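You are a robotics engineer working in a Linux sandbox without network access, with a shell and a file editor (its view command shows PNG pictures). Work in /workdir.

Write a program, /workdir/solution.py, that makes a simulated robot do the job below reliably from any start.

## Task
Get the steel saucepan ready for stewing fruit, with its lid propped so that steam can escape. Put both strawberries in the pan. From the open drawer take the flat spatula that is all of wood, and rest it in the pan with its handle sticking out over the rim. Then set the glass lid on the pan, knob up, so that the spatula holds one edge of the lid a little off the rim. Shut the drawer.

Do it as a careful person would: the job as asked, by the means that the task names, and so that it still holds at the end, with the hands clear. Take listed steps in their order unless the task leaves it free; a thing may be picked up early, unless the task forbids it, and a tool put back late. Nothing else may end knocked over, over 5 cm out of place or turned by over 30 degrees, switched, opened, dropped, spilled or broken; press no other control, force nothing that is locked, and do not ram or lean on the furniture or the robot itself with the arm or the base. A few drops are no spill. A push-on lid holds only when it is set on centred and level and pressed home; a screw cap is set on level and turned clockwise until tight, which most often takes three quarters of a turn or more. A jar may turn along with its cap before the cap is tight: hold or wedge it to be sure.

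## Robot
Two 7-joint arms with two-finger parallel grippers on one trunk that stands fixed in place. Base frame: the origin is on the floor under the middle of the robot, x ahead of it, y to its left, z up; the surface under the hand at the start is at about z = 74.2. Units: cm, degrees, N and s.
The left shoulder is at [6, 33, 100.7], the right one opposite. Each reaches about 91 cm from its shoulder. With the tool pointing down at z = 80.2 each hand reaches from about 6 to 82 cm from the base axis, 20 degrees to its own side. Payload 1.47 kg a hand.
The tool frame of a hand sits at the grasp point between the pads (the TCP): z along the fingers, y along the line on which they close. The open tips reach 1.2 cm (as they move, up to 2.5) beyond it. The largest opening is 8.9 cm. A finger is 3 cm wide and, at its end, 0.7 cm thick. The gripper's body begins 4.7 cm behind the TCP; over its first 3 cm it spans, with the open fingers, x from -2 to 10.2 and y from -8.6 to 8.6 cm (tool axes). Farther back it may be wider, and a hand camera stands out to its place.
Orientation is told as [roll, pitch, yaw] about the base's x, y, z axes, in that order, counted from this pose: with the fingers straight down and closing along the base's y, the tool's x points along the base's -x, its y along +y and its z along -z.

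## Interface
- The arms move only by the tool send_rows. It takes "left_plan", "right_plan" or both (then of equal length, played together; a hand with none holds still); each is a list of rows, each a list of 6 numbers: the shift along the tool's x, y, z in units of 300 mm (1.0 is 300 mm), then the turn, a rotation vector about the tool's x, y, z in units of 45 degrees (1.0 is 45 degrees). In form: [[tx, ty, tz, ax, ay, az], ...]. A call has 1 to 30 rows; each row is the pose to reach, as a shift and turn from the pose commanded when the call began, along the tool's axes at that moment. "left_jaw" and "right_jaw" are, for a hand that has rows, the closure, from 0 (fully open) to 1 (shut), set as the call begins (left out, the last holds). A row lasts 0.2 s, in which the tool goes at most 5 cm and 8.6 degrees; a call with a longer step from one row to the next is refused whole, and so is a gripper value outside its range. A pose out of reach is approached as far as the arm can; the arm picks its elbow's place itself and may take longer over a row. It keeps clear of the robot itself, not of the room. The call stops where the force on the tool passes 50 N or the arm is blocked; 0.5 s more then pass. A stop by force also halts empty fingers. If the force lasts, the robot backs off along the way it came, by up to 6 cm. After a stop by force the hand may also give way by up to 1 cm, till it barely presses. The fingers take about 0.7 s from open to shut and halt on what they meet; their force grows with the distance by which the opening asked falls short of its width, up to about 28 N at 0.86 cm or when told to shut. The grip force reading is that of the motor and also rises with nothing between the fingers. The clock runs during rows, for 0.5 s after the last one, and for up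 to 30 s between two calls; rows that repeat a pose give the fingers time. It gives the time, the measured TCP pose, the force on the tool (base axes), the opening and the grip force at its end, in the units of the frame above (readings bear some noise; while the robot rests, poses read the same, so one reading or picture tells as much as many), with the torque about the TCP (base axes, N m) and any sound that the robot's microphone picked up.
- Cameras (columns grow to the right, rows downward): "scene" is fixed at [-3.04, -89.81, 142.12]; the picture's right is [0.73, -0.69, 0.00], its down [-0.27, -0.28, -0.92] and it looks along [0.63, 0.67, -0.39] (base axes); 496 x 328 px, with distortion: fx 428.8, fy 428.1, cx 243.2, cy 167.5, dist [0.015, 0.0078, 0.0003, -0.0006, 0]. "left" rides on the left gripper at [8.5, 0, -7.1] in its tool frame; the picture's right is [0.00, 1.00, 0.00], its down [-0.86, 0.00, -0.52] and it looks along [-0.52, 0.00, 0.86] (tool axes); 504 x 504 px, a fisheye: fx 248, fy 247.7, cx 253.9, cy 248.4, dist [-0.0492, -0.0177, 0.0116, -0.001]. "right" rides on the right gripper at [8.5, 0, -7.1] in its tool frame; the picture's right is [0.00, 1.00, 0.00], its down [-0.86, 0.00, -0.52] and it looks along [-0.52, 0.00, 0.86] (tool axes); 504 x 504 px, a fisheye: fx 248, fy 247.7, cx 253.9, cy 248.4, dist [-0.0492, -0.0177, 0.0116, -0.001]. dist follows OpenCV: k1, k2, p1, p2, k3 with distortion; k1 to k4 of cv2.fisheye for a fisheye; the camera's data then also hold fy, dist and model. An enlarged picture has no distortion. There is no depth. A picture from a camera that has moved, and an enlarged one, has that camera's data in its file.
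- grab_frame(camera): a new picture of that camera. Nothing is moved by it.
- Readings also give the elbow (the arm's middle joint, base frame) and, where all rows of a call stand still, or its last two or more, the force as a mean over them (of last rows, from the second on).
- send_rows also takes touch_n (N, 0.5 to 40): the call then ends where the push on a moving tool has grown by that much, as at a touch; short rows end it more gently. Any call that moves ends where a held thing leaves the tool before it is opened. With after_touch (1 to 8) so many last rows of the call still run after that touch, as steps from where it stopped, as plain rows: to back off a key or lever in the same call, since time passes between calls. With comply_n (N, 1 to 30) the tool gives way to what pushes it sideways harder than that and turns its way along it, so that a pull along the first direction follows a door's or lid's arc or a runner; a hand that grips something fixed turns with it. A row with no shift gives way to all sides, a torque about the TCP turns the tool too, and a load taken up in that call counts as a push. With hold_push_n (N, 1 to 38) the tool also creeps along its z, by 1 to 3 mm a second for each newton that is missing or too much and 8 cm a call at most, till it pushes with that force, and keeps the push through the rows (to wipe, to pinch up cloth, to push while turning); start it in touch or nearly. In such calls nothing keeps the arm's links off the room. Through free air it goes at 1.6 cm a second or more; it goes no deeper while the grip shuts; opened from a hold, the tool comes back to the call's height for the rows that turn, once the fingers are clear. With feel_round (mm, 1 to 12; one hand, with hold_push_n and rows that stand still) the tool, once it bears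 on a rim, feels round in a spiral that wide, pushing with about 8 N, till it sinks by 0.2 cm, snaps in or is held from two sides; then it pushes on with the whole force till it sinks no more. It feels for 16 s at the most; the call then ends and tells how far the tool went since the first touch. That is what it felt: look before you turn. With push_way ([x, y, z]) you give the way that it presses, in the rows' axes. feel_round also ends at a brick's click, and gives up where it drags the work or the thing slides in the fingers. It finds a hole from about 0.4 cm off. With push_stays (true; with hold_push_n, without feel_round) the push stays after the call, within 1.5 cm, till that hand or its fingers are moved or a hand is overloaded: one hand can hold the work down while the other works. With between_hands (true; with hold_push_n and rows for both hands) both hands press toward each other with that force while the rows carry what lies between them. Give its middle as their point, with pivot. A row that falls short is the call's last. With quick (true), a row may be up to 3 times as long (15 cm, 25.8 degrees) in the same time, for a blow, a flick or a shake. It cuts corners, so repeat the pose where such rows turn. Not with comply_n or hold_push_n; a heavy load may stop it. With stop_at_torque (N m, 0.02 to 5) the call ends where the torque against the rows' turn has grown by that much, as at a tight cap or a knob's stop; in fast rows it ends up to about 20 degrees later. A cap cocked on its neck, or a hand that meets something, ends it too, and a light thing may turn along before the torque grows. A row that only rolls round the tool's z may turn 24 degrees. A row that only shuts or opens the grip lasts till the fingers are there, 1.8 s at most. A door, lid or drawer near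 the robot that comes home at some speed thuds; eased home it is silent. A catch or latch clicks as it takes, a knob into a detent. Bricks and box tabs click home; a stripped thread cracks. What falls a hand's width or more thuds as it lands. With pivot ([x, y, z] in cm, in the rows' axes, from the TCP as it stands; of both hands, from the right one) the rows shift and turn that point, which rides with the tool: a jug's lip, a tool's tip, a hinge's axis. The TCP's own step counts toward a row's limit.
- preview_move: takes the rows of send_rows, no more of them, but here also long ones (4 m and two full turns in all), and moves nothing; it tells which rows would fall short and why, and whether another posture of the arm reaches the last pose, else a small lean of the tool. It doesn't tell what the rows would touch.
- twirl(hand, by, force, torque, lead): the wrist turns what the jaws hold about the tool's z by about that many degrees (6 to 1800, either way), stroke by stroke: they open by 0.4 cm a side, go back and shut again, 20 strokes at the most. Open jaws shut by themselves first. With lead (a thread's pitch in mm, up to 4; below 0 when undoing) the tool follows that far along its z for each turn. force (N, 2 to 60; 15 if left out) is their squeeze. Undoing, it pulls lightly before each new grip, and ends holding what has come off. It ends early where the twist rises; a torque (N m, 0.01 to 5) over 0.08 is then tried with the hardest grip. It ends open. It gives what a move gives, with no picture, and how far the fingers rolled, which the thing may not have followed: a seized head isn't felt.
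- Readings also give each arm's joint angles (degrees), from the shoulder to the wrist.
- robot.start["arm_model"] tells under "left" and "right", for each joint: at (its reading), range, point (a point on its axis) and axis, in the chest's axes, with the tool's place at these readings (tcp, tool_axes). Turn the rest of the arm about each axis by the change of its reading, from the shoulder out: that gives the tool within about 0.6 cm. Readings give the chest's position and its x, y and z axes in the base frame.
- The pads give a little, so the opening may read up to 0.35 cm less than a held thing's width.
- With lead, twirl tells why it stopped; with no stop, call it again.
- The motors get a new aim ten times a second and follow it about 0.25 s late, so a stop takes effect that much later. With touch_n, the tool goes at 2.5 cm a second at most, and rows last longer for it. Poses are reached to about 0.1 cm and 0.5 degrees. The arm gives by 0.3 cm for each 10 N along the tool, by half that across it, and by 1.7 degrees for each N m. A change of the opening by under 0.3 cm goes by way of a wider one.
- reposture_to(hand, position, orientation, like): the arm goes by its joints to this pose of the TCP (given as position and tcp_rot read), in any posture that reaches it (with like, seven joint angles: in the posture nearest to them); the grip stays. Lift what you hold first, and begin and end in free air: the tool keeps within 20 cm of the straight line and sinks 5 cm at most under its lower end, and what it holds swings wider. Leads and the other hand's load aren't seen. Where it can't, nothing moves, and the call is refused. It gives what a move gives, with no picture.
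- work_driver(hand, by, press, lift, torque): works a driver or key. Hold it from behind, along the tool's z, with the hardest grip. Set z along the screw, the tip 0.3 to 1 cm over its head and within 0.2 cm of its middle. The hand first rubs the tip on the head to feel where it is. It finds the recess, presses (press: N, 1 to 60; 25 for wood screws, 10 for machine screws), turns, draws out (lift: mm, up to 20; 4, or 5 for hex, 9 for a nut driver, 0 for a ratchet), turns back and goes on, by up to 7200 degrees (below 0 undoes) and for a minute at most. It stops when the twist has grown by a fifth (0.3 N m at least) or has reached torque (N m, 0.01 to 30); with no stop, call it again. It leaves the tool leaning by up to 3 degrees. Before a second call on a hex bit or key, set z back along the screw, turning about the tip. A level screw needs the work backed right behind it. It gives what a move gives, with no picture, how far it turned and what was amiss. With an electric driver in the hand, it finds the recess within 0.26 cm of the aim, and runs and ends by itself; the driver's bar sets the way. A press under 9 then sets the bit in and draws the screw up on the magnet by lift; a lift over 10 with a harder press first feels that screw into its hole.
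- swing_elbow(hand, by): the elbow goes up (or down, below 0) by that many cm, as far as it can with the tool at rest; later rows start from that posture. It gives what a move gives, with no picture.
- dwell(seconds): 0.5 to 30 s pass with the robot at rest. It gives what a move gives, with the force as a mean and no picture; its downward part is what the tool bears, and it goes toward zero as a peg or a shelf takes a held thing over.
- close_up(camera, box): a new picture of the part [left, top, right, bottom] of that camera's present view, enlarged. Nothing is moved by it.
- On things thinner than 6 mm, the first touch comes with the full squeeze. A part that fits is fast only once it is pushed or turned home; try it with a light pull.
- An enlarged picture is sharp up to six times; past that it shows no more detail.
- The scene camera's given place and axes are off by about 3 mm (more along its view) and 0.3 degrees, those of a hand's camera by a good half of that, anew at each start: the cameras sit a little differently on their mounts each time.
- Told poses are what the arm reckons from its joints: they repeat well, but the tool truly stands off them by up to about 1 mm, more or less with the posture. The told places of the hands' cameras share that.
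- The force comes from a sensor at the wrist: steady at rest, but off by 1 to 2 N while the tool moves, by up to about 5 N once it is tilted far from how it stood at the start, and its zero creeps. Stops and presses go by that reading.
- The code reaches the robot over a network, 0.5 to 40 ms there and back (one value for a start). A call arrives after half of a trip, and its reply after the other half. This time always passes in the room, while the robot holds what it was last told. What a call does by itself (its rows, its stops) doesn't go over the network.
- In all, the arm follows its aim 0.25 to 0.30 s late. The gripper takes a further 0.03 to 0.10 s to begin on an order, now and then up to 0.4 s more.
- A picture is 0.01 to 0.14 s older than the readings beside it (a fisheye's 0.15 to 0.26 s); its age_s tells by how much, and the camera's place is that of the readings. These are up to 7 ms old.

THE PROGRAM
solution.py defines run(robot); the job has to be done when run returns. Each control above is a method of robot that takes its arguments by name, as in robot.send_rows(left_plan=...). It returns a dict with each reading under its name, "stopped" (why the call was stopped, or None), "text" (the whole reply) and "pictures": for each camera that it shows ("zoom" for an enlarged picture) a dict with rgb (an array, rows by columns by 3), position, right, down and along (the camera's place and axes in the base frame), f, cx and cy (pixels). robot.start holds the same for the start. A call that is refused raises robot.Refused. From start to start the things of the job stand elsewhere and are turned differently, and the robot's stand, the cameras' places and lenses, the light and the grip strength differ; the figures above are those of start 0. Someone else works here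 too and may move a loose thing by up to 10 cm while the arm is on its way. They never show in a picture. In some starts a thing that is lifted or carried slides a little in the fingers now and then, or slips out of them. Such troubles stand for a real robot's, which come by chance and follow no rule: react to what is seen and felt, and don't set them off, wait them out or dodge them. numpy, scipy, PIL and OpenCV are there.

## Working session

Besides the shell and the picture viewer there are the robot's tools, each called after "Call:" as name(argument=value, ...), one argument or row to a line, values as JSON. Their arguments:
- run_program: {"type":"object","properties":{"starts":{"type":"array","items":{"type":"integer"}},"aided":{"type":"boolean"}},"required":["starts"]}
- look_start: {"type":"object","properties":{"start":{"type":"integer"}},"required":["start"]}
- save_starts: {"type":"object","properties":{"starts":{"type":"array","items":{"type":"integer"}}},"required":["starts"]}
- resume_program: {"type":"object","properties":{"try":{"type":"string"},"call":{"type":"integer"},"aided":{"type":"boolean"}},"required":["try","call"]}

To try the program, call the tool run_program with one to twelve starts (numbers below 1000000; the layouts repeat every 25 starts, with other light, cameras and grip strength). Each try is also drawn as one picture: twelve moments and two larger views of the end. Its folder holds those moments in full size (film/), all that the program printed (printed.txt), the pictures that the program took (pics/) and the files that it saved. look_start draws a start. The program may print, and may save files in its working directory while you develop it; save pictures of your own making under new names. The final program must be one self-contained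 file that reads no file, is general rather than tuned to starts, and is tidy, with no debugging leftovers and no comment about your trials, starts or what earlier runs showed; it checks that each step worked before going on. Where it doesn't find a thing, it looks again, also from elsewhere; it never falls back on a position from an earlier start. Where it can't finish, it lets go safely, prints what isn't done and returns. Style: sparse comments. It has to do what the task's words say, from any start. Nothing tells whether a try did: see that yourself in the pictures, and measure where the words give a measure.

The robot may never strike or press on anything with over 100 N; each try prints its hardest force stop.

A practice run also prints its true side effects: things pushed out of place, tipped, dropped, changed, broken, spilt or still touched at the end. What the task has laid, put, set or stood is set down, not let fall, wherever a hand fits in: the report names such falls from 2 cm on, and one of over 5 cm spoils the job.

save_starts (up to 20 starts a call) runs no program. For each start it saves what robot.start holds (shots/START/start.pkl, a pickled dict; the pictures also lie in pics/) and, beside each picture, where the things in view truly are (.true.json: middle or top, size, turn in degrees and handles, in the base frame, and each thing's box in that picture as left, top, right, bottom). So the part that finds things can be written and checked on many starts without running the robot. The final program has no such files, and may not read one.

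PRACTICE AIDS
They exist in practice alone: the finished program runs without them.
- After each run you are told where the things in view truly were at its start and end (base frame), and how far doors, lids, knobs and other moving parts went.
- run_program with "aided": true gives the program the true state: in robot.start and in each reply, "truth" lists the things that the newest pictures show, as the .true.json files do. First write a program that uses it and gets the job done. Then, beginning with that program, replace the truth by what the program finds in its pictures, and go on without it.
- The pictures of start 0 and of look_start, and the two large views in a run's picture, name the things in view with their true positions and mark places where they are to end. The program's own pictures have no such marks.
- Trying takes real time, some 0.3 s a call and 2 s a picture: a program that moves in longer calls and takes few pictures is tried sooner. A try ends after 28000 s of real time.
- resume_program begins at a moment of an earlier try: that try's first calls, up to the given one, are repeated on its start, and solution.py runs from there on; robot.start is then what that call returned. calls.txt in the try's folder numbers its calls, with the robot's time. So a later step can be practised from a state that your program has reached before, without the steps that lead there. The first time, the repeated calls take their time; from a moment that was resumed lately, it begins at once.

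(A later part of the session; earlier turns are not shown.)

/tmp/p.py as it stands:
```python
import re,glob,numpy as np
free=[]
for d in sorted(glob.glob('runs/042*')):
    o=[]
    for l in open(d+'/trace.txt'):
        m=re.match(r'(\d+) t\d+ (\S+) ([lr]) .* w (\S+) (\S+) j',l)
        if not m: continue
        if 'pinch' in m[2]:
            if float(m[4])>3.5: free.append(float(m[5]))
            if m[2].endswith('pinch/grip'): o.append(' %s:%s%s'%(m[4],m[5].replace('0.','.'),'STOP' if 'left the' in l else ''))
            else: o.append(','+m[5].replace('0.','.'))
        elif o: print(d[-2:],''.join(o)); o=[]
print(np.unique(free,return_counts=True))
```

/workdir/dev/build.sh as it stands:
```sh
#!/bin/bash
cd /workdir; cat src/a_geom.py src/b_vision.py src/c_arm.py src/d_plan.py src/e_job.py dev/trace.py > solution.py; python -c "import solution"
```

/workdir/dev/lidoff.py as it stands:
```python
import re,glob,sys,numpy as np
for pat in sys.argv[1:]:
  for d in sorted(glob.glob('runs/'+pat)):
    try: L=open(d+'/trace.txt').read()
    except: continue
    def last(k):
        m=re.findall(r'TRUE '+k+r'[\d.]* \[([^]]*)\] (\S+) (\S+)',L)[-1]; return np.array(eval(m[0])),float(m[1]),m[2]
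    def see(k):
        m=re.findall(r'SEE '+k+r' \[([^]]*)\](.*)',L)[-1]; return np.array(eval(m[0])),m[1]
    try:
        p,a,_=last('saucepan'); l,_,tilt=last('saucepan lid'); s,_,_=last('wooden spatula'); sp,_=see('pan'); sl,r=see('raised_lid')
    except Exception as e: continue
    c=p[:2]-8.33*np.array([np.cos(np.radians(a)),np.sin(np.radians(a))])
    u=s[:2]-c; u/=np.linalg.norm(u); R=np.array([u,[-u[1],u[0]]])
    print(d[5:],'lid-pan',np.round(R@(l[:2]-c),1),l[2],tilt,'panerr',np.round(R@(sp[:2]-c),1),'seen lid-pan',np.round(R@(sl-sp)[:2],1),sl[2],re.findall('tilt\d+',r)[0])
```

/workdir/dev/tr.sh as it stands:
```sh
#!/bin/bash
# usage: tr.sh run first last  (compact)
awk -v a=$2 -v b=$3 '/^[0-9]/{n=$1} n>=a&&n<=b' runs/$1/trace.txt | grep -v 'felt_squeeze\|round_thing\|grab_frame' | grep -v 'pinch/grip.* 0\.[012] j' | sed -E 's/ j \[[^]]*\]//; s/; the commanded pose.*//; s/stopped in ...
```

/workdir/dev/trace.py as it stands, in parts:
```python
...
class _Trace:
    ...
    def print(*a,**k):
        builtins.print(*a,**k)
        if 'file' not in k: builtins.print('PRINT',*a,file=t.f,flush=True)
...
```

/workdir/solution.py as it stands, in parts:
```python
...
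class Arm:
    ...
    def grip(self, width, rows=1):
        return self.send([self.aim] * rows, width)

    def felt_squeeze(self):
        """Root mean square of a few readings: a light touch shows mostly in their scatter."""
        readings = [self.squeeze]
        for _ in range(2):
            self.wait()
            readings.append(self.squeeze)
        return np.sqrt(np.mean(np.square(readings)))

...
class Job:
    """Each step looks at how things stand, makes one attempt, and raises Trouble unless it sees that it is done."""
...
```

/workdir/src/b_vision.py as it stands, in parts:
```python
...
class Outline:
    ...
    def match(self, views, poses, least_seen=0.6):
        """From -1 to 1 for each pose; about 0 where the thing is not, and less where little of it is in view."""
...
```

```bash
cd /workdir; python dev/lidoff.py '046*' 2>/dev/null; sed -i "s/runs\/042\*/runs\/046*/" /tmp/p.py; python /tmp/p.py | awk '{print $1, $(NF-2), $(NF-1), $NF}'; grep -h "prop_lid/feel" runs/046*/trace.txt | sed -E 's/ j \[[^]]*\]//; s/: the force.*//' | cut -c1-170
```

```text
046_start70 lid-pan [-0.4 -0.1] 103.3 5 panerr [ 0.1 -0.3] seen lid-pan [-0.1 -0. ] 100.4 tilt5
046_start72 lid-pan [0.3 0. ] 103.6 7 panerr [-0.   0.1] seen lid-pan [0.6 0. ] 100.7 tilt6
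046_start74 lid-pan [-0.4 -0.1] 103.3 5 panerr [-0.2  0.3] seen lid-pan [-0.  -0.1] 100.4 tilt5
046_start75 lid-pan [-0.3 -0.1] 103.4 6 panerr [-0.2 -0.2] seen lid-pan [ 0.2 -0.1] 100.6 tilt6
046_start76 lid-pan [-0.3 -0. ] 103.3 5 panerr [0.1 0.2] seen lid-pan [-0.1  0.1] 100.3 tilt5
046_start77 lid-pan [-0.4 -0.1] 103.4 5 panerr [ 0.1 -0.1] seen lid-pan [-0.1  0.1] 100.5 tilt6
046_start78 lid-pan [-0.4 -0.2] 103.4 5 panerr [-0.2 -0.1] seen lid-pan [-0.2  0.1] 100.5 tilt5
046_start79 lid-pan [-0.5 -0.1] 103.4 6 panerr [-0.1 -0.1] seen lid-pan [-0.1 -0. ] 100.4 tilt6
046_start80 lid-pan [-0.2  0. ] 103.4 6 panerr [0.1 0.1] seen lid-pan [ 0.  -0.1] 100.4 tilt7
046_start82 lid-pan [-0.4 -0.2] 103.4 6 panerr [-0.2 -0.2] seen lid-pan [-0.1 -0.1] 100.6 tilt5
046_start83 lid-pan [-0.3 -0.2] 103.4 6 panerr [-0.2 -0.2] seen lid-pan [0.1 0.1] 100.8 tilt6
046_start93 lid-pan [-0.4  0.1] 103.4 6 panerr [-0.2  0.1] seen lid-pan [-0.2  0. ] 100.1 tilt5
70 3.28:.1,.0,.1 3.53:.8,.7,1.0 3.01:6.9,6.4,6.4
70 3.31:.0,.1,.0 3.24:1.8,1.6,1.9 3.11:7.6,7.5,7.3
72 3.36:.1,.1,.0 3.27:.4,.7,.9 3.12:6.6,6.9,7.1
72 3.45:.0,.1,.1 3.36:.0,.3,1.1 3.15:6.4,6.3,6.3
74 3.27:.0,.1,.1 3.48:1.7,.1,.0 2.97:7.6,7.4,7.3
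74 3.36:.1,.1,.1 3.27:1.0,.6,.8 3.12:6.1,6.0,6.3
75 3.41:.0,.1,.0 3.29:.8,1.3,.8 3.12:6.5,5.8,6.0
75 3.41:.0,.1,.0 3.29:1.5,1.3,1.5 3.17:7.5,7.5,7.9
76 3.36:.1,.2,.1 3.36:.3,.2,.4 3.2:5.7,5.1,4.8
76 3.4:.0,.2,.0 3.31:.8,.4,.3 3.15:7.0,6.4,7.0
77 3.41:.1,.0,.0 3.32:.1,.1,.6 3.17:6.8,7.3,7.3
77 3.32:.1,.0,.1 3.23:.1,.4,.6 3.08:8.2,8.7,9.1
78 3.36:.1,.1,.1 3.28:1.4,1.2,1.4 3.12:5.7,6.3,5.2
78 3.36:.0,.1,.1 3.28:.4,.3,.0 3.16:4.3,5.1,5.5
79 3.44:.0,.1,.0 3.36:.3,.5,.7 3.16:6.1,6.7,6.3
79 3.36:.1,.0,.0 3.32:.2,.5,.2 3.16:6.7,6.3,6.8
80 3.28:.1,.0,.0 3.24:.4,.8,.4 3.08:8.7,8.6,8.4
80 3.36:.2,.2,.0 3.32:1.3,1.1,.8 3.16:6.4,6.7,6.5
82 3.36:.1,.1,.1 3.33:.6,.8,.9 3.18:5.4,5.5,5.5
82 3.33:.1,.2,.1 3.25:.4,.7,.1 3.08:7.3,7.4,7.3
83 3.45:.0,.1,.1 3.31:.2,.8,.3 3.15:6.8,6.8,6.8
83 3.47:.1,.1,.1 3.36:.3,.5,.4 3.15:5.9,6.1,6.3
93 3.39:.1,.1,.0 3.33:1.2,.6,1.6 3.15:7.6,7.1,8.0
93 3.27:.0,.1,.1 3.51:.5,1.1,1.1 3.03:7.3,7.6,7.6
(array([0. 4, 1, 1]))
209 t261 prop_lid/feel r [63.02, -4.07, 106.64] [0.9, 8.5, -153.0] F [0.1, 1.3, -1.7] w 4.09 27.9 stopped in row 19 (right hand)
207 t257 prop_lid/feel r [58.69, 7.02, 107.24] [0.1, 13.6, -142.5] F [0.5, 0.0, -2.2] w 4.08 28.0 stopped in row 18 (right hand)
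238 t315 prop_lid/feel r [74.18, 7.51, 108.13] [4.0, 44.2, -146.4] F [-0.6, 1.1, -1.6] w 4.05 26.5 stopped in row 13 (right hand)
238 t295 prop_lid/feel r [67.88, 1.95, 106.72] [0.0, 23.9, -150.4] F [0.5, -0.1, -2.3] w 4.03 26.5 stopped in row 20 (right hand)
207 t248 prop_lid/feel r [56.86, 5.61, 107.14] [0.2, 7.4, -142.6] F [1.0, 0.6, -1.9] w 4.05 27.7 stopped in row 22 (right hand)
209 t266 prop_lid/feel r [57.76, 12.77, 106.67] [0.4, 18.6, -138.4] F [-0.3, -0.2, -1.2] w 4.07 28.2 stopped in row 21 (right hand)
211 t254 prop_lid/feel r [59.84, 10.89, 106.79] [2.4, 18.8, -140.1] F [0.0, -0.2, -3.2] w 4.05 28.4 stopped in row 20 (right hand)
219 t287 prop_lid/feel r [67.9, 5.47, 106.7] [1.1, 28.2, -147.5] F [-0.2, -1.0, -2.8] w 4.08 27.6 stopped in row 20 (right hand)
235 t294 prop_lid/feel r [73.98, 9.6, 106.66] [1.2, 43.8, -147.2] F [0.0, -0.3, -0.9] w 4.04 28.1 stopped in row 20 (right hand)
209 t258 prop_lid/feel r [62.37, 9.22, 106.65] [0.4, 24.1, -143.1] F [0.3, -0.4, -1.8] w 4.03 27.8 stopped in row 20 (right hand)
222 t285 prop_lid/feel r [68.61, 18.2, 106.61] [0.3, 43.7, -140.6] F [1.0, 0.9, -1.9] w 4.07 26.6 stopped in row 20 (right hand)
211 t315 prop_lid/feel r [62.57, -16.68, 106.84] [2.0, 8.6, -163.7] F [-0.4, 0.1, -1.9] w 4.08 28.2 stopped in row 19 (right hand)
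```

```bash
cd /workdir; dev/tr.sh 046_start74 229 240 150; for s in 70 74; do n=$(grep -E "pinch/grip .* w 3.(53 0.8|48 1.7)" runs/046_start$s/trace.txt | cut -d' ' -f1); awk -v a=$((n-3)) -v b=$((n+4)) '/^[0-9]/{n=$1} n>=a&&n<=b' runs/046_start$s/trace.txt | sed -E 's/ j \[[^]]*\]//; s/put_berries_in.move_berry.take_berry.//; s/\[[^]]*\]//g'| cut -c1-110;  sed -n $((n-1)),$((n))p runs/046_start$s/calls.txt; done
```

```text
  SEE flat_lid [66.3,-48.1,91.0] az0 el0 tilt0 | 0.57 0.57
230 t301 take_lid/grip r [65.5,-47.9,96.9] -0,50,166 w 4.05 25.9
  TRUE lid [66.2,-48.1,93.9] -94.0 0
231 t303 back_off/move r [65.5,-47.8,99.8] -0,50,166 w 4.05 26.1
  TRUE lid [66.2,-48.0,96.8] -94.0 0
233 t310 prop_lid/T r [74.1,7.5,111.3] 3,44,-146 F [-1.0,0.4,-2.3] w 4.05 26.0
  TRUE lid [74.3,7.5,107.3] -50.0 4
  SEE ooks_the_same 1.0 | 0.89
  SEE grip [-0.8,0.2,5.9] az-14 el50 tilt50 | 0.14 0.19
238 t315 prop_lid/feel r [74.1,7.5,108.1] 4,44,-146 w 4.05 26.5 STOP13 touch
  TRUE lid [74.3,7.5,104.0] -50.0 4
239 t317 let_go/grip r [74.1,7.4,108.1] 4,44,-146 w 5.97 0.0
  TRUE lid [74.5,8.1,103.3] -51.0 5
240 t319 withdraw/move r [74.1,7.4,114.1] 3,44,-146 w 5.97 0.0
67 t84 pinch/grip l   F  w 3.28 0.1
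68 t85 pinch/felt_squeeze/wait l   F  w 3.28 0.0
69 t86 pinch/felt_squeeze/wait l   F  w 3.28 0.1
70 t88 pinch/grip l   F  w 3.53 0.8
71 t89 pinch/felt_squeeze/wait l   F  w 3.17 0.7
72 t90 pinch/felt_squeeze/wait l   F  w 3.17 1.0
73 t91 pinch/grip l   F  w 3.01 6.9
74 t92 pinch/felt_squeeze/wait l   F  w 3.01 6.4
69 86.3 s dwell
70 87.6 s send_rows
64 t82 pinch/grip l   F  w 3.27 0.0
65 t83 pinch/felt_squeeze/wait l   F  w 3.27 0.1
66 t84 pinch/felt_squeeze/wait l   F  w 3.27 0.1
67 t85 pinch/grip l   F  w 3.48 1.7
68 t86 pinch/felt_squeeze/wait l   F  w 3.15 0.1
69 t87 pinch/felt_squeeze/wait l   F  w 3.15 0.0
70 t89 pinch/grip l   F  w 2.97 7.6
71 t90 pinch/felt_squeeze/wait l   F  w 2.97 7.4
66 83.6 s dwell
67 85.0 s send_rows
```

```bash
cd /workdir; cat > dev/pin2.py <<'EOF'
import re,glob,sys
for d in sorted(glob.glob('runs/'+sys.argv[1])):
    o=[]; w=None
    T={int(l.split()[0]):float(l.split()[1]) for l in open(d+'/calls.txt')}
    for l in open(d+'/trace.txt'):
        m=re.match(r'(\d+) t\d+ (\S+) ([lr]) .* w (\S+) (\S+) j',l)
        if not m: continue
        if 'pinch' in m[2]:
            f='' if float(m[5])<0.25 else '(%s)'%m[5]
            if m[2].endswith('pinch/grip'): o.append(' %s%s%s'%(m[4],f,'STOP' if 'left the' in l else ''))
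            else: o.append(('>'+m[4] if m[4]!=w else '')+f)
            w=m[4]
        elif o: print(d.split('start')[1],''.join(o)); o=[]
EOF
python dev/pin2.py '046*'
```

```text
70  4.36 4.25 4.16 4.03 3.96 3.89 3.8 3.73 3.64 3.53 3.4 3.28 3.53(0.8)>3.17(0.7)(1.0) 3.01(6.9)(6.4)(6.4)
70  4.32 4.19 4.09 4.09 4.09 3.96 3.89 3.76 3.67 3.56 3.44 3.31 3.24(1.8)(1.6)(1.9) 3.11(7.6)(7.5)(7.3)
72  4.29 4.29 4.29 4.08(0.3) 3.96 3.81 3.72 3.63 3.51 3.36 3.27(0.4)(0.7)(0.9) 3.12(6.6)(6.9)(7.1)
72  4.32 4.23 4.11 4.05 3.96 3.84 3.75 3.6 3.51 3.45 3.36(0.3)(1.1) 3.15(6.4)(6.3)(6.3)
74  4.32 4.23 4.11 4.05 3.93 3.84 3.75 3.6 3.48 3.39 3.27 3.48(1.7)>3.15 2.97(7.6)(7.4)(7.3)
74  4.29 4.2 4.08 3.96 3.84 3.75 3.63 3.57 3.48 3.36 3.27(1.0)(0.6)(0.8) 3.12(6.1)(6.0)(6.3)
75  4.27 4.15 4.03 3.96 3.84 3.77 3.67 3.55 3.48 3.41 3.41 3.41 3.29(0.8)(1.3)(0.8) 3.12(6.5)(5.8)(6.0)
75  4.32 4.25 4.08 4.01 3.96 3.79 3.65(0.3) 3.53 3.41 3.41 3.41 3.29(1.5)(1.3)(1.5) 3.17(7.5)(7.5)(7.9)
76  4.28 4.16 4.05 3.96 3.84 3.75 3.68 3.56 3.47 3.36 3.36(0.3)(0.4) 3.2(5.7)(5.1)(4.8)
76  4.32 4.21 4.12 4.05 3.91 3.8 3.68 3.61 3.47 3.4 3.31(0.8)(0.4)(0.3) 3.15(7.0)(6.4)(7.0)
77  4.31 4.16 4.05 3.96 3.87 3.76 3.67 3.61 3.61 3.61 3.48 3.41 3.32(0.6) 3.17(6.8)(7.3)(7.3)
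77  4.29(0.3) 4.29 4.29 4.07 3.96 3.87 3.81 3.67 3.52 3.41 3.32 3.23(0.4)(0.6) 3.08(8.2)(8.7)(9.1)
78  4.28 4.16 4.0 3.92 3.84 3.72 3.64 3.56 3.44 3.36 3.28(1.4)(1.2)(1.4) 3.12(5.7)(6.3)(5.2)
78  4.35 4.2 4.12 4.0 3.92 3.77 3.68 3.56 3.49 3.36 3.28(0.4)>3.32(0.3) 3.16(4.3)(5.1)(5.5)
79  4.32 4.24 4.12 3.96 3.84 3.76 3.68 3.56 3.44>3.4 3.36(0.3)(0.5)(0.7) 3.16(6.1)(6.7)(6.3)
79  4.28 4.16 4.08 4.0 3.84 3.76 3.64 3.52 3.36 3.32(0.5) 3.16(6.7)(6.3)(6.8)
80  4.32 4.2 4.04 3.92 3.84 3.68 3.52 3.44 3.28 3.24(0.4)(0.8)(0.4) 3.08(8.7)(8.6)(8.4)
80  4.28 4.16 4.08 4.0 3.88 3.8 3.68 3.52 3.44 3.36 3.32(1.3)(1.1)(0.8) 3.16(6.4)(6.7)(6.5)
82  4.27 4.2 4.13 4.13 4.13 3.92 3.74 3.67 3.57 3.46 3.36 3.33(0.6)(0.8)(0.9) 3.18(5.4)(5.5)(5.5)
82  4.27 4.17 4.17 4.17 3.99 3.92 3.74 3.67 3.57 3.46 3.33 3.25(0.4)(0.7) 3.08(7.3)(7.4)(7.3)
83  4.28 4.12 4.05 3.89 3.8 3.68 3.56 3.45 3.31(0.8)(0.3) 3.15(6.8)(6.8)(6.8)
83  4.28 4.16 4.05 3.91 3.8 3.73 3.61 3.47 3.36(0.3)(0.5)(0.4) 3.15(5.9)(6.1)(6.3)
93  4.35 4.23 4.11 3.99 3.87 3.81 3.69 3.6 3.51 3.39 3.33(1.2)(0.6)(1.6) 3.15(7.6)(7.1)(8.0)
93  4.35 4.23 4.11 4.05 3.96 3.84 3.75 3.69(0.3) 3.27 3.51(0.5)>3.21(1.1)(1.1) 3.03(7.3)(7.6)(7.6)
```

```bash
cd /workdir; dev/build.sh; cat >> solution.py <<'EOF'
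def _run(robot):
    j=Job(robot); a=j.left
    def g(w):
        t0=robot.reply['time_s']; s=a.grip(w); t=robot.reply['time_s']-t0; w1=a.width; f=a.felt_squeeze()
        return '%.2f>%.2f %.1fs f%.1f%s'%(w1,a.width,t,f,' STOP' if s else '')
    for w0 in (3.6,3.55,3.5,3.45,3.4,3.36,3.45,3.4,3.36):
        a.grip(w0+1.5); a.grip(w0+0.5); o=[g(w0)]
        while a.squeeze<2.2 and len(o)<4: o.append(g(a.width-0.48))
        print(w0,' | '.join(o))
EOF
```

```text
(no output)
```

Call:
resume_program(
  try="036_start39",
  call=76,
)

```text
start 39: the program ran to its end; ended at 191 s after 84 calls; force stops 0; side effects: strawberry broken; strawberry is still touched; picture: runs/047_start39/film.png
truly, at the start (base frame, cm): strawberry middle [78.3, 39.8, 92.6], turned -47.0 degrees; saucepan middle [72.5, -13.9, 95.9], turned -32.0 degrees; strawberry middle [76.3, 48.1, 92.3], turned -18.0 degrees; wooden spatula middle [50.6, -26.2, 74.8], turned -178.0 degrees; centre top drawer middle [50.7, -0.7, 76.5], slid to 30.0 (shut 0.0, open 46.0); saucepan lid middle [69.2, -52.7, 93.9], turned 3.0 degrees
truly, at the end (base frame, cm): saucepan middle [72.5, -13.9, 95.9], turned -32.0 degrees; strawberry middle [66.6, -10.4, 92.8], turned -54.0 degrees; wooden spatula middle [50.6, -26.2, 74.8], turned -178.0 degrees; centre top drawer middle [50.7, -0.7, 76.5], slid to 30.0 (shut 0.0, open 46.0); saucepan lid middle [69.2, -52.7, 93.9], turned 3.0 degrees; cereal bowl middle [97.0, 26.3, 94.4], turned -90.0 degrees; kitchen scale middle [102.0, 58.0, 91.9], turned -90.0 degrees; turner middle [54.0, 30.0, 75.2], turned 0.0 degrees; blender speed dial middle [110.7, 32.0, 99.5], turned to 0.0 degrees (shut 0.0, open 120.0); whisk middle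 [54.0, 20.0, 76.9], turned 0.0 degrees; left top drawer middle [80.4, 78.2, 76.6], slid to 0.0 (shut 0.0, open 46.0); kitchen timer middle [120.0, 48.0, 92.7], turned -90.0 degrees; dial middle [120.0, 48.0, 95.8], turned to 0.0 degrees (shut 0.0, open 355.0); blender middle [120.0, 32.0, 98.5], turned -90.0 degrees
truly, parts that move: centre top drawer slides from 0 (shut) to 460 (open) mm: 300 at the start, 300 to 300 on the way, 300 at the end; left top drawer slides from 0 (shut) to 460 (open) mm: 0 at the start, 0 to 0 on the way, 0 at the end; blender speed dial turns from 0 (shut) to 120 (open) degrees: 0 at the start, 0 to 0 on the way, 0 at the end; dial turns from 0 (shut) to 355 (open) degrees: 0 at the start, 0 to 0 on the way, 0 at the end; portable cooktop heat dial turns from 210 (shut) to 0 (open) degrees: 210 at the start, 210 to 210 on the way, 210 at the end
3.6 3.60>3.60 0.7s f0.1 | 3.19>3.19 1.0s f2.1
3.55 3.56>3.56 1.0s f0.1 | 3.19>3.19 1.0s f1.9 | 3.04>3.04 1.5s f8.9
3.5 3.53>3.53 1.0s f0.1 | 3.16>3.16 1.0s f2.4
3.45 3.41>3.41 1.0s f0.1 | 3.13>3.13 1.0s f3.4
3.4 3.35>3.35 0.9s f0.1 | 3.07>3.07 1.0s f4.4
3.36 3.32>3.32 1.0s f0.1 | 3.04>3.04 1.0s f6.8
3.45 3.47>3.47 0.9s f0.1 | 2.79>3.01 1.7s f0.4 | 2.79>2.79 1.4s f8.8
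3.4 3.41>3.41 0.7s f0.0 | 2.94>2.94 0.9s f0.8 | 2.79>2.79 1.4s f9.7
3.36 3.41>3.41 0.9s f0.1 | 2.94>2.94 0.9s f0.8 | 2.79>2.79 1.4s f11.3
```

Call:
resume_program(
  try="046_start74",
  call=40,
)

```text
start 74: the program ran to its end; ended at 139 s after 84 calls; force stops 0; side effects: strawberry is still touched; picture: runs/048_start74/film.png
truly, at the start (base frame, cm): strawberry middle [69.1, 30.5, 92.6], turned -20.0 degrees; saucepan middle [67.3, 3.3, 95.9], turned -148.0 degrees; strawberry middle [80.5, 36.2, 92.3], turned 74.0 degrees; wooden spatula middle [49.5, -15.1, 74.8], turned -5.0 degrees; centre top drawer middle [45.7, 14.3, 76.5], slid to 30.0 (shut 0.0, open 46.0); saucepan lid middle [66.3, -47.9, 93.9], turned -94.0 degrees
truly, at the end (base frame, cm): strawberry middle [69.0, 30.7, 92.6], turned -20.0 degrees; saucepan middle [67.3, 3.3, 95.9], turned -148.0 degrees; strawberry middle [80.5, 36.2, 92.3], turned 74.0 degrees; wooden spatula middle [49.5, -15.1, 74.8], turned -5.0 degrees; centre top drawer middle [45.7, 14.3, 76.5], slid to 30.0 (shut 0.0, open 46.0); saucepan lid middle [66.3, -47.9, 93.9], turned -94.0 degrees; cereal bowl middle [92.0, 32.9, 94.4], turned -90.0 degrees; whisk middle [49.0, 35.0, 76.9], turned 0.0 degrees; slotted spoon middle [49.0, 17.0, 75.4], turned 0.0 degrees; turner middle [49.0, 45.0, 75.2], turned 0.0 degrees; tongs middle [49.6, 7.5, 75.7], turned 0.0 degrees; portable cooktop heat dial middle [89.9, -1.0, 94.7], turned to 210.0 degrees (shut 210.0, open 0.0); blender speed dial middle [105.7, 47.0, 99.5], turned to 0.0 degrees (shut 0.0, open 120.0); pastry brush middle [49.0, -4.0, 74.8], turned 0.0 degrees
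truly, parts that move: centre top drawer slides from 0 (shut) to 460 (open) mm: 300 at the start, 300 to 300 on the way, 300 at the end; portable cooktop heat dial turns from 210 (shut) to 0 (open) degrees: 210 at the start, 210 to 210 on the way, 210 at the end; blender speed dial turns from 0 (shut) to 120 (open) degrees: 0 at the start, 0 to 0 on the way, 0 at the end
3.6 3.63>3.63 1.0s f0.1 | 3.24>3.24 0.9s f1.7 | 3.09>3.09 1.6s f8.6
3.55 3.57>3.57 0.8s f0.1 | 3.15>3.15 0.9s f1.7 | 2.97>2.97 1.6s f9.6
3.5 3.48>3.48 1.0s f0.1 | 3.12>3.12 0.9s f2.2
3.45 3.48>3.48 0.9s f0.1 | 3.09>3.09 1.2s f2.3 | 2.97>2.97 1.0s f10.4
3.4 3.36>3.36 1.0s f0.1 | 3.03>3.03 0.9s f3.7
3.36 3.39>3.39 0.9s f0.0 | 3.09>3.09 1.0s f2.9
3.45 3.45>3.45 1.0s f0.1 | 3.09>3.09 1.0s f2.7
3.4 3.45>3.45 1.0s f0.1 | 3.09>3.09 0.9s f2.2 | 2.97>2.97 1.6s f10.2
3.36 3.36>3.36 0.8s f0.1 | 3.03>3.03 0.7s f3.6
```

```bash
cd /workdir; ls; cat dev/final.sh; wc -l src/*.py; grep -n "felt_squeeze" -n src/*.py
```

```text
dev
pics
runs
shots
solution.py
src
start0
v
#!/bin/bash
cd /workdir; cat src/a_geom.py src/b_vision.py src/c_arm.py src/d_plan.py src/e_job.py | python -c "
import sys,re
s=sys.stdin.read()
s=s.replace('DBG = []\n\n\n','')
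s=''.join(l for l in s.splitlines(True) if 'DBG' not in l)
open('solution.py','w').write(s.rstrip()+'\n')"
python -c "import solution"; python -m pyflakes solution.py 2>/dev/null; awk 'length>120{print FNR": "length}' solution.py; wc -l solution.py
  296 src/a_geom.py
  414 src/b_vision.py
  284 src/c_arm.py
  231 src/d_plan.py
  476 src/e_job.py
 1701 total
src/c_arm.py:140:    def felt_squeeze(self):
src/c_arm.py:154:            squeeze = self.felt_squeeze()
src/c_arm.py:164:        return (self.squeeze > 2 or self.felt_squeeze() > 0.45) and self.width > 0.6 * self.load.width
```

```bash
cd /workdir; cat src/c_arm.py
```

```text
# ---------------------------------------------------------------- arms

class Load:
    """What a hand carries: its points in the tool frame, its width and the way back to where it lay."""

    def __init__(self, points, width, way_back):
        self.points, self.width, self.way_back = points, width, way_back


class Arm:
    def __init__(self, robot, name, room):
        self.robot, self.name, self.room = robot, name, room
        self.side = 1 if name == "left" else -1
        self.shoulder = np.add(robot.start["chest position"], robot.start["arm_model"][name]["point"][0])
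        self.partner = self.load = self.load_left_at = None
        self.read(robot.start)
        self.aim = self.pose

    def read(self, reply):
        name = self.name
        roll, pitch, yaw = reply[name + "_tcp_rot"]
        self.pose = shift(reply[name + "_position"]) @ turn(Z, yaw) @ turn(Y, pitch) @ turn(X, roll) @ turn(Y, 180)
        self.width, self.squeeze = reply[name + "_gripper_width"], reply[name + "_grip_force"]
        self.joints = reply[name + "_joint angles"]

    def wait(self, seconds=0.5):
        self.read(self.robot.dwell(seconds=seconds))

    def bearing(self, point):
        return azimuth_of(point - self.shoulder)

    def posture(self, poses):
        """Wrist, elbow, and the turn of the last joint, with the elbow up."""
        along = poses[..., :3, 2]
        flange = place_of(poses) - HAND_LENGTH * along
        outward = unit((place_of(poses) - self.shoulder) * (1, 1, 0))
        out = unit(outward - dot(outward, along)[..., None] * along)
        wrist = flange - WRIST_OFFSET * out
        span, line = norm(wrist - self.shoulder), unit(wrist - self.shoulder)
        up = unit(Z - line[..., 2:] * line)
        angle = np.arccos(np.clip((FOREARM ** 2 + span ** 2 - UPPER_ARM ** 2) / (2 * FOREARM * span), -1, 1))
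        elbow = wrist - FOREARM * (np.cos(angle)[..., None] * line - np.sin(angle)[..., None] * up)
        twist = np.degrees(np.arccos(np.clip(dot(out, poses[..., :3, 0]), -1, 1)))
        return wrist, elbow, twist

    def slack(self, poses):
        """How far within the arm's range the poses are; below zero they are outside it."""
        wrist, _, twist = self.posture(poses)
        stretch = UPPER_ARM + FOREARM - 0.7 - norm(wrist - self.shoulder)
        fold = norm((wrist - self.shoulder) * (1, 1, 0)) - 17 + np.clip(wrist[..., 2] - self.shoulder[2] - 10, 0, 8)
        return np.minimum(np.minimum(stretch, fold), (135 - twist) / 5)

    def rods(self):
        """Ends and radius of the rods that stand for the hand and the forearm."""
        wrist, elbow, _ = self.posture(self.pose)
        knuckles, flange = apply(self.pose, vec((3, 0), 0, (-5, -HAND_LENGTH)))
        return (knuckles, flange, 8.5), (wrist, elbow, 7.5)

    def clearance(self, poses, points):
        """Least gap of the given tool points and of the arm's links to the room and to the other arm."""
        wrist, elbow, _ = self.posture(poses)
        neck = apply(poses, vec(0, 0, (-19, -HAND_LENGTH)))
        links = np.stack([wrist + part * (elbow - wrist) for part in (0, 0.2, 0.4, 0.6, 0.8)], axis=-2)
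        centres = np.concatenate([apply(poses, points), neck, links], axis=-2)
        gaps = np.min([self.room.gap(centres)] + [rod_gap(centres, *rod) for rod in self.partner.rods()], axis=0)
        return (gaps - np.repeat((0, 5.5, 7.5), (len(points), 2, 5))).min(axis=-1)

    def cheapest(self, ways, cost, points, margin):
        """Index of the cheapest of the ways (each a few poses) that is in reach and clear, or None."""
        slack = self.slack(ways).min(axis=1)
        order = np.argsort(cost + 2 * np.clip(2.5 - slack, 0, None))
        order = order[slack[order] > 0]
        for first in range(0, len(order), 60):
            batch = order[first:first + 60]
            for stage in range(ways.shape[1]):
                if len(batch):
                    batch = batch[self.clearance(ways[batch, stage], points) > margin]
            if len(batch):
                return batch[0]
        return None

    def rows(self, poses):
        steps = (difference(self.aim, pose) for pose in poses)
        return [np.concatenate([move / 30, twist / 45]).tolist() for move, twist in steps]

    def send(self, poses, width=None, **options):
        """Plays up to 30 poses as rows. Gives the reason if the arm stopped on the way."""
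        if width is not None:
            options[self.name + "_jaw"] = float(np.clip(1 - width / OPENING, 0, 1))
        reply = self.robot.send_rows(**{self.name + "_plan": self.rows(poses)}, **options)
        self.read(reply)
        if reply["stopped"] and "touch_n" not in options:
            self.wait()
        self.aim = poses[-1] if not reply["stopped"] and self.is_at(poses[-1], 0.4, 2.0) else self.pose
        return reply["stopped"] and reply["text"]

    def follow(self, way, width=None, **options):
        """True at the end of the way, False if the hand met something before."""
        for _ in range(len(way) // 30 + 4):
            stop = self.send(way[:30], width, **options)
            if self.load and not self.holds_load():
                self.unload()
                raise Trouble(f"the {self.name} hand lost what it held")
            if stop and "left the tool" not in stop:
                return False
            done = 1 + np.argmin(norm(apply(way - self.aim, 20 * np.eye(3))).sum(axis=1)) if stop else 30
            if not self.is_at(way[:done][-1], 1.0, 4.0) and not stop:
                raise Trouble(f"the {self.name} arm did not reach its goal")
            if done >= len(way) and not stop:
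                return True
            way = interpolate([self.aim, *way[min(done, len(way) - 1):]], 4.9, 8.4)
        return False

    def is_at(self, pose, distance=0.35, angle=1.5):
        return alike(self.pose, pose, distance, angle)

    def move(self, *poses, speed=20.0, width=None):
        if not self.follow(interpolate([self.aim, *poses], speed / 5, min(8.0, 3 + speed / 4)), width):
            raise Trouble(f"the {self.name} arm was stopped on its way")

    def feel(self, *poses, force, speed=2.4):
        """Creeps through the poses. True if something was touched."""
        return not self.follow(interpolate([self.aim, *poses], speed / 5, 2.0), touch_n=force)

    def back_off(self, distance, slant):
        self.move(backed_off(self.aim, [distance], slant)[0], speed=8)

    def withdraw(self):
        """Draws the hand back from what it is close to, on the freest way that is within reach."""
        here, distances = shift(place_of(self.aim)), np.array([1.0, 3.0, 6.0])
        across = heading(self.bearing(place_of(self.aim)) - 90)
        ways = np.array([shift(place_of(backed_off(self.aim, distances, slant))) @ turn(across, leaning * distances)
                         @ inverse(here) @ self.aim for leaning in (0, 1.5, 3) for slant in (0, 0.5, 1)])
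        merit = np.minimum(self.clearance(ways, self.points()), 2) + 5 * np.minimum(self.slack(ways) - 0.5, 0)
        self.move(ways[np.argmax(merit.sum(axis=1) - 0.05 * np.arange(len(ways))), -1], speed=8)

    def grip(self, width, rows=1):
        return self.send([self.aim] * rows, width)

    def felt_squeeze(self):
        """Root mean square of a few readings: a light touch shows mostly in their scatter."""
        readings = [self.squeeze]
        for _ in range(2):
            self.wait()
            readings.append(self.squeeze)
        return np.sqrt(np.mean(np.square(readings)))

    def pinch(self, widest, narrowest):
        """Grips soft fruit, which a blow would dent: small steps up to the first touch, then one steady squeeze."""
        asked, step = widest, 0.12
        for _ in range(40):
            before = self.width
            touch_lost = self.grip(asked)
            squeeze = self.felt_squeeze()
            if self.width < narrowest:
                break
            if min(squeeze, self.squeeze) > 2.2:
                return True
            step = 0.12 if self.width < before - 0.02 else min(step + 0.03, 0.21)
            asked = self.width - (0.45 - 0.03 * squeeze if squeeze > 0.21 or touch_lost else step)
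        return False

    def holds_load(self):
        return (self.squeeze > 2 or self.felt_squeeze() > 0.45) and self.width > 0.6 * self.load.width

    def unload(self):
        if self.load:
            self.load_left_at = apply(self.pose, self.load.points).mean(axis=0)
        self.load = None

    def let_go(self, width):
        self.unload()
        self.grip(width, 3)

    def can_follow(self, poses):
        reply = self.robot.preview_move(**{self.name + "_plan": self.rows(poses)})
        return "fall short" not in reply["text"]

    def points(self, width=None):
        hand = hand_points(max(self.width, width or 0))
        return np.vstack([hand, self.load.points]) if self.load else hand

    def routes(self, goal):
        """Ways to the goal, the most direct first."""
        def over(pose, rise, distance=0.0, swing=180.0):
            height = max(self.aim[2, 3], goal[2, 3]) + rise
            return shift((height - pose[2, 3]) * Z + distance * heading(self.bearing(place_of(pose)) + swing)) @ pose

        yield [goal]
        for rise, first, last in sorted(zip(*grid((0, 3, 6, 10, 15, 22), (0, 5, 12), (0, 5, 12))), key=sum):
            yield [over(self.aim, rise, first), over(goal, rise, last), goal]
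        for distance, swing, rise in zip(*grid((4, 8, 12), (180, 135, -135, 90, -90), (0, 4))):
            high = over(self.aim, rise, distance, swing)
            yield [shift((self.aim[2, 3] - high[2, 3]) * Z) @ high, high, over(goal, rise), goal]

    def pose_at(self, joints):
        model = self.robot.start["arm_model"][self.name]
        pose, tool = shift(self.robot.start["chest position"]), shift(model["tcp"])
        tool[:3, :3] = np.transpose(model["tool_axes"])
        for point, axis, angle in zip(model["point"], model["axis"], np.subtract(joints, model["at"])):
            pose = pose @ shift(point) @ turn(np.array(axis), angle) @ inverse(shift(point))
        return pose @ tool

    def reposture(self, pose, joints):
        angles = Rotation.from_matrix((pose @ turn(Y, 180))[:3, :3]).as_euler("xyz", degrees=True)
        self.read(self.robot.reposture_to(hand=self.name, position=place_of(pose).tolist(),
                                          orientation=angles.tolist(), like=list(map(float, joints))))
        self.aim = pose if self.is_at(pose) else self.pose

    def square_forearm(self):
        """A wrist that passes through the straight with the forearm rolled aside leaves it rolled right over."""
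        swing, lift, roll, elbow, forearm, wrist, twist = self.joints
        if abs(wrist) < 22 and 15 < abs(forearm) < 90:
            with suppress(self.robot.Refused):
                self.reposture(self.aim, (swing + roll, lift, 0, elbow, 0, wrist, twist + forearm))

    def unwind(self):
        """Brings back a forearm that is rolled over, which takes room."""
        if abs(self.joints[4]) < 90 or self.joints[5] > 0:
            return
        self.send(interpolate([self.aim, shift(max(0, COUNTER_TOP + 22 - self.aim[2, 3]) * Z) @ self.aim], 2, 5))
        easy = (wrap(self.joints[0] + self.joints[2]), -30, 0, 110, 0, 45, 0)
        for joints in np.linspace(self.joints, easy, 6)[1:]:
            if self.clearance(self.pose_at(joints)[None], self.points())[0] < 4:
                raise Trouble(f"no room to unwind the {self.name} arm")
            self.reposture(self.pose_at(joints), joints)

    def travel(self, goal, width=None):
        """Goes to the goal round whatever stands in the way."""
        if width is None and self.is_at(goal, 0.25):
            return
        self.unwind()
        points = self.points(width)
        ends = np.array([self.aim, goal])
        end_gaps, end_slack = self.clearance(ends, points), min(0, self.slack(ends).min())
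        for margin in (2.5, 1.2):
            for route in self.routes(goal):
                way = interpolate([self.aim, *route], 1.5, 5.0)
                if self.slack(way).min() < end_slack - 0.3:
                    continue
                from_ends = norm(place_of(way)[:, None] - place_of(ends))
                least = np.minimum(margin, (end_gaps - 0.4 + 0.15 * from_ends).min(axis=1))
                if (self.clearance(way, points) > least).all() and self.can_follow(route):
                    self.move(*route, speed=14.0 if self.load else 22.0, width=width)
                    self.square_forearm()
                    return
        raise Trouble(f"no free way for the {self.name} arm")

    def face_forward(self):
        """Rolls the wrist to the middle of its range, which brings the camera to the far side."""
        axis = self.robot.start["arm_model"][self.name]["axis"][6]
        angle = -self.joints[6] * np.sign(axis[2])
        here = shift(place_of(self.aim))
        steps = [here @ turn(Z, part * angle) @ inverse(here) @ self.aim for part in (0, 0.5, 1)]
        self.move(*steps[1:], width=0.5)

    def parking_pose(self):
        return tool_pose(vec(40, 46 * self.side, COUNTER_TOP + 27), 20 * self.side, 10)

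    def park(self):
        if not self.is_at(self.parking_pose(), 2.0, 5.0):
            self.travel(self.parking_pose())

    def look(self):
        """Pictures lag behind the readings, so the arm has to be at rest for a moment first."""
        self.wait()
        picture = self.robot.grab_frame(camera=self.name)["pictures"][self.name]
        return View(picture, [apply(self.pose, part) for part in hand_parts(self.width)[:7]])

    def aim_camera(self, point, azimuth, distance, height):
        """Aims it at the point from about that far toward the azimuth and that much higher."""
        turned, farther, swing, lean, roll = grid((0, -15, 15), (0, 4, 8, -4, 14, -10, 22), np.arange(-60, 61, 15),
                                                  np.arange(0, 61, 7.5), (0, -15, 15, -30, 30))
        camera = point + (distance + farther)[:, None] * heading(azimuth + turned) + height * Z
        poses = tool_pose(camera, self.bearing(camera) + swing, lean, roll) @ shift(-CAMERA_PLACE)
        aside = norm(poses[:, :3, :3] @ CLEAREST_SIGHT - unit(point - camera))
        cost = 12 * aside + abs(turned) / 10 + abs(farther) / 3 + (swing / 45) ** 2 + (roll / 25) ** 2
        self.travel(poses[needed(self.cheapest(poses[:, None], cost, self.points(), 3), "no place to look from")])

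    def look_down_on(self, point, swing=0.0):
        self.aim_camera(vec(point[0], point[1], COUNTER_TOP + 4), self.bearing(point) + 180 + swing, 9, 29)
        return self.look()
```

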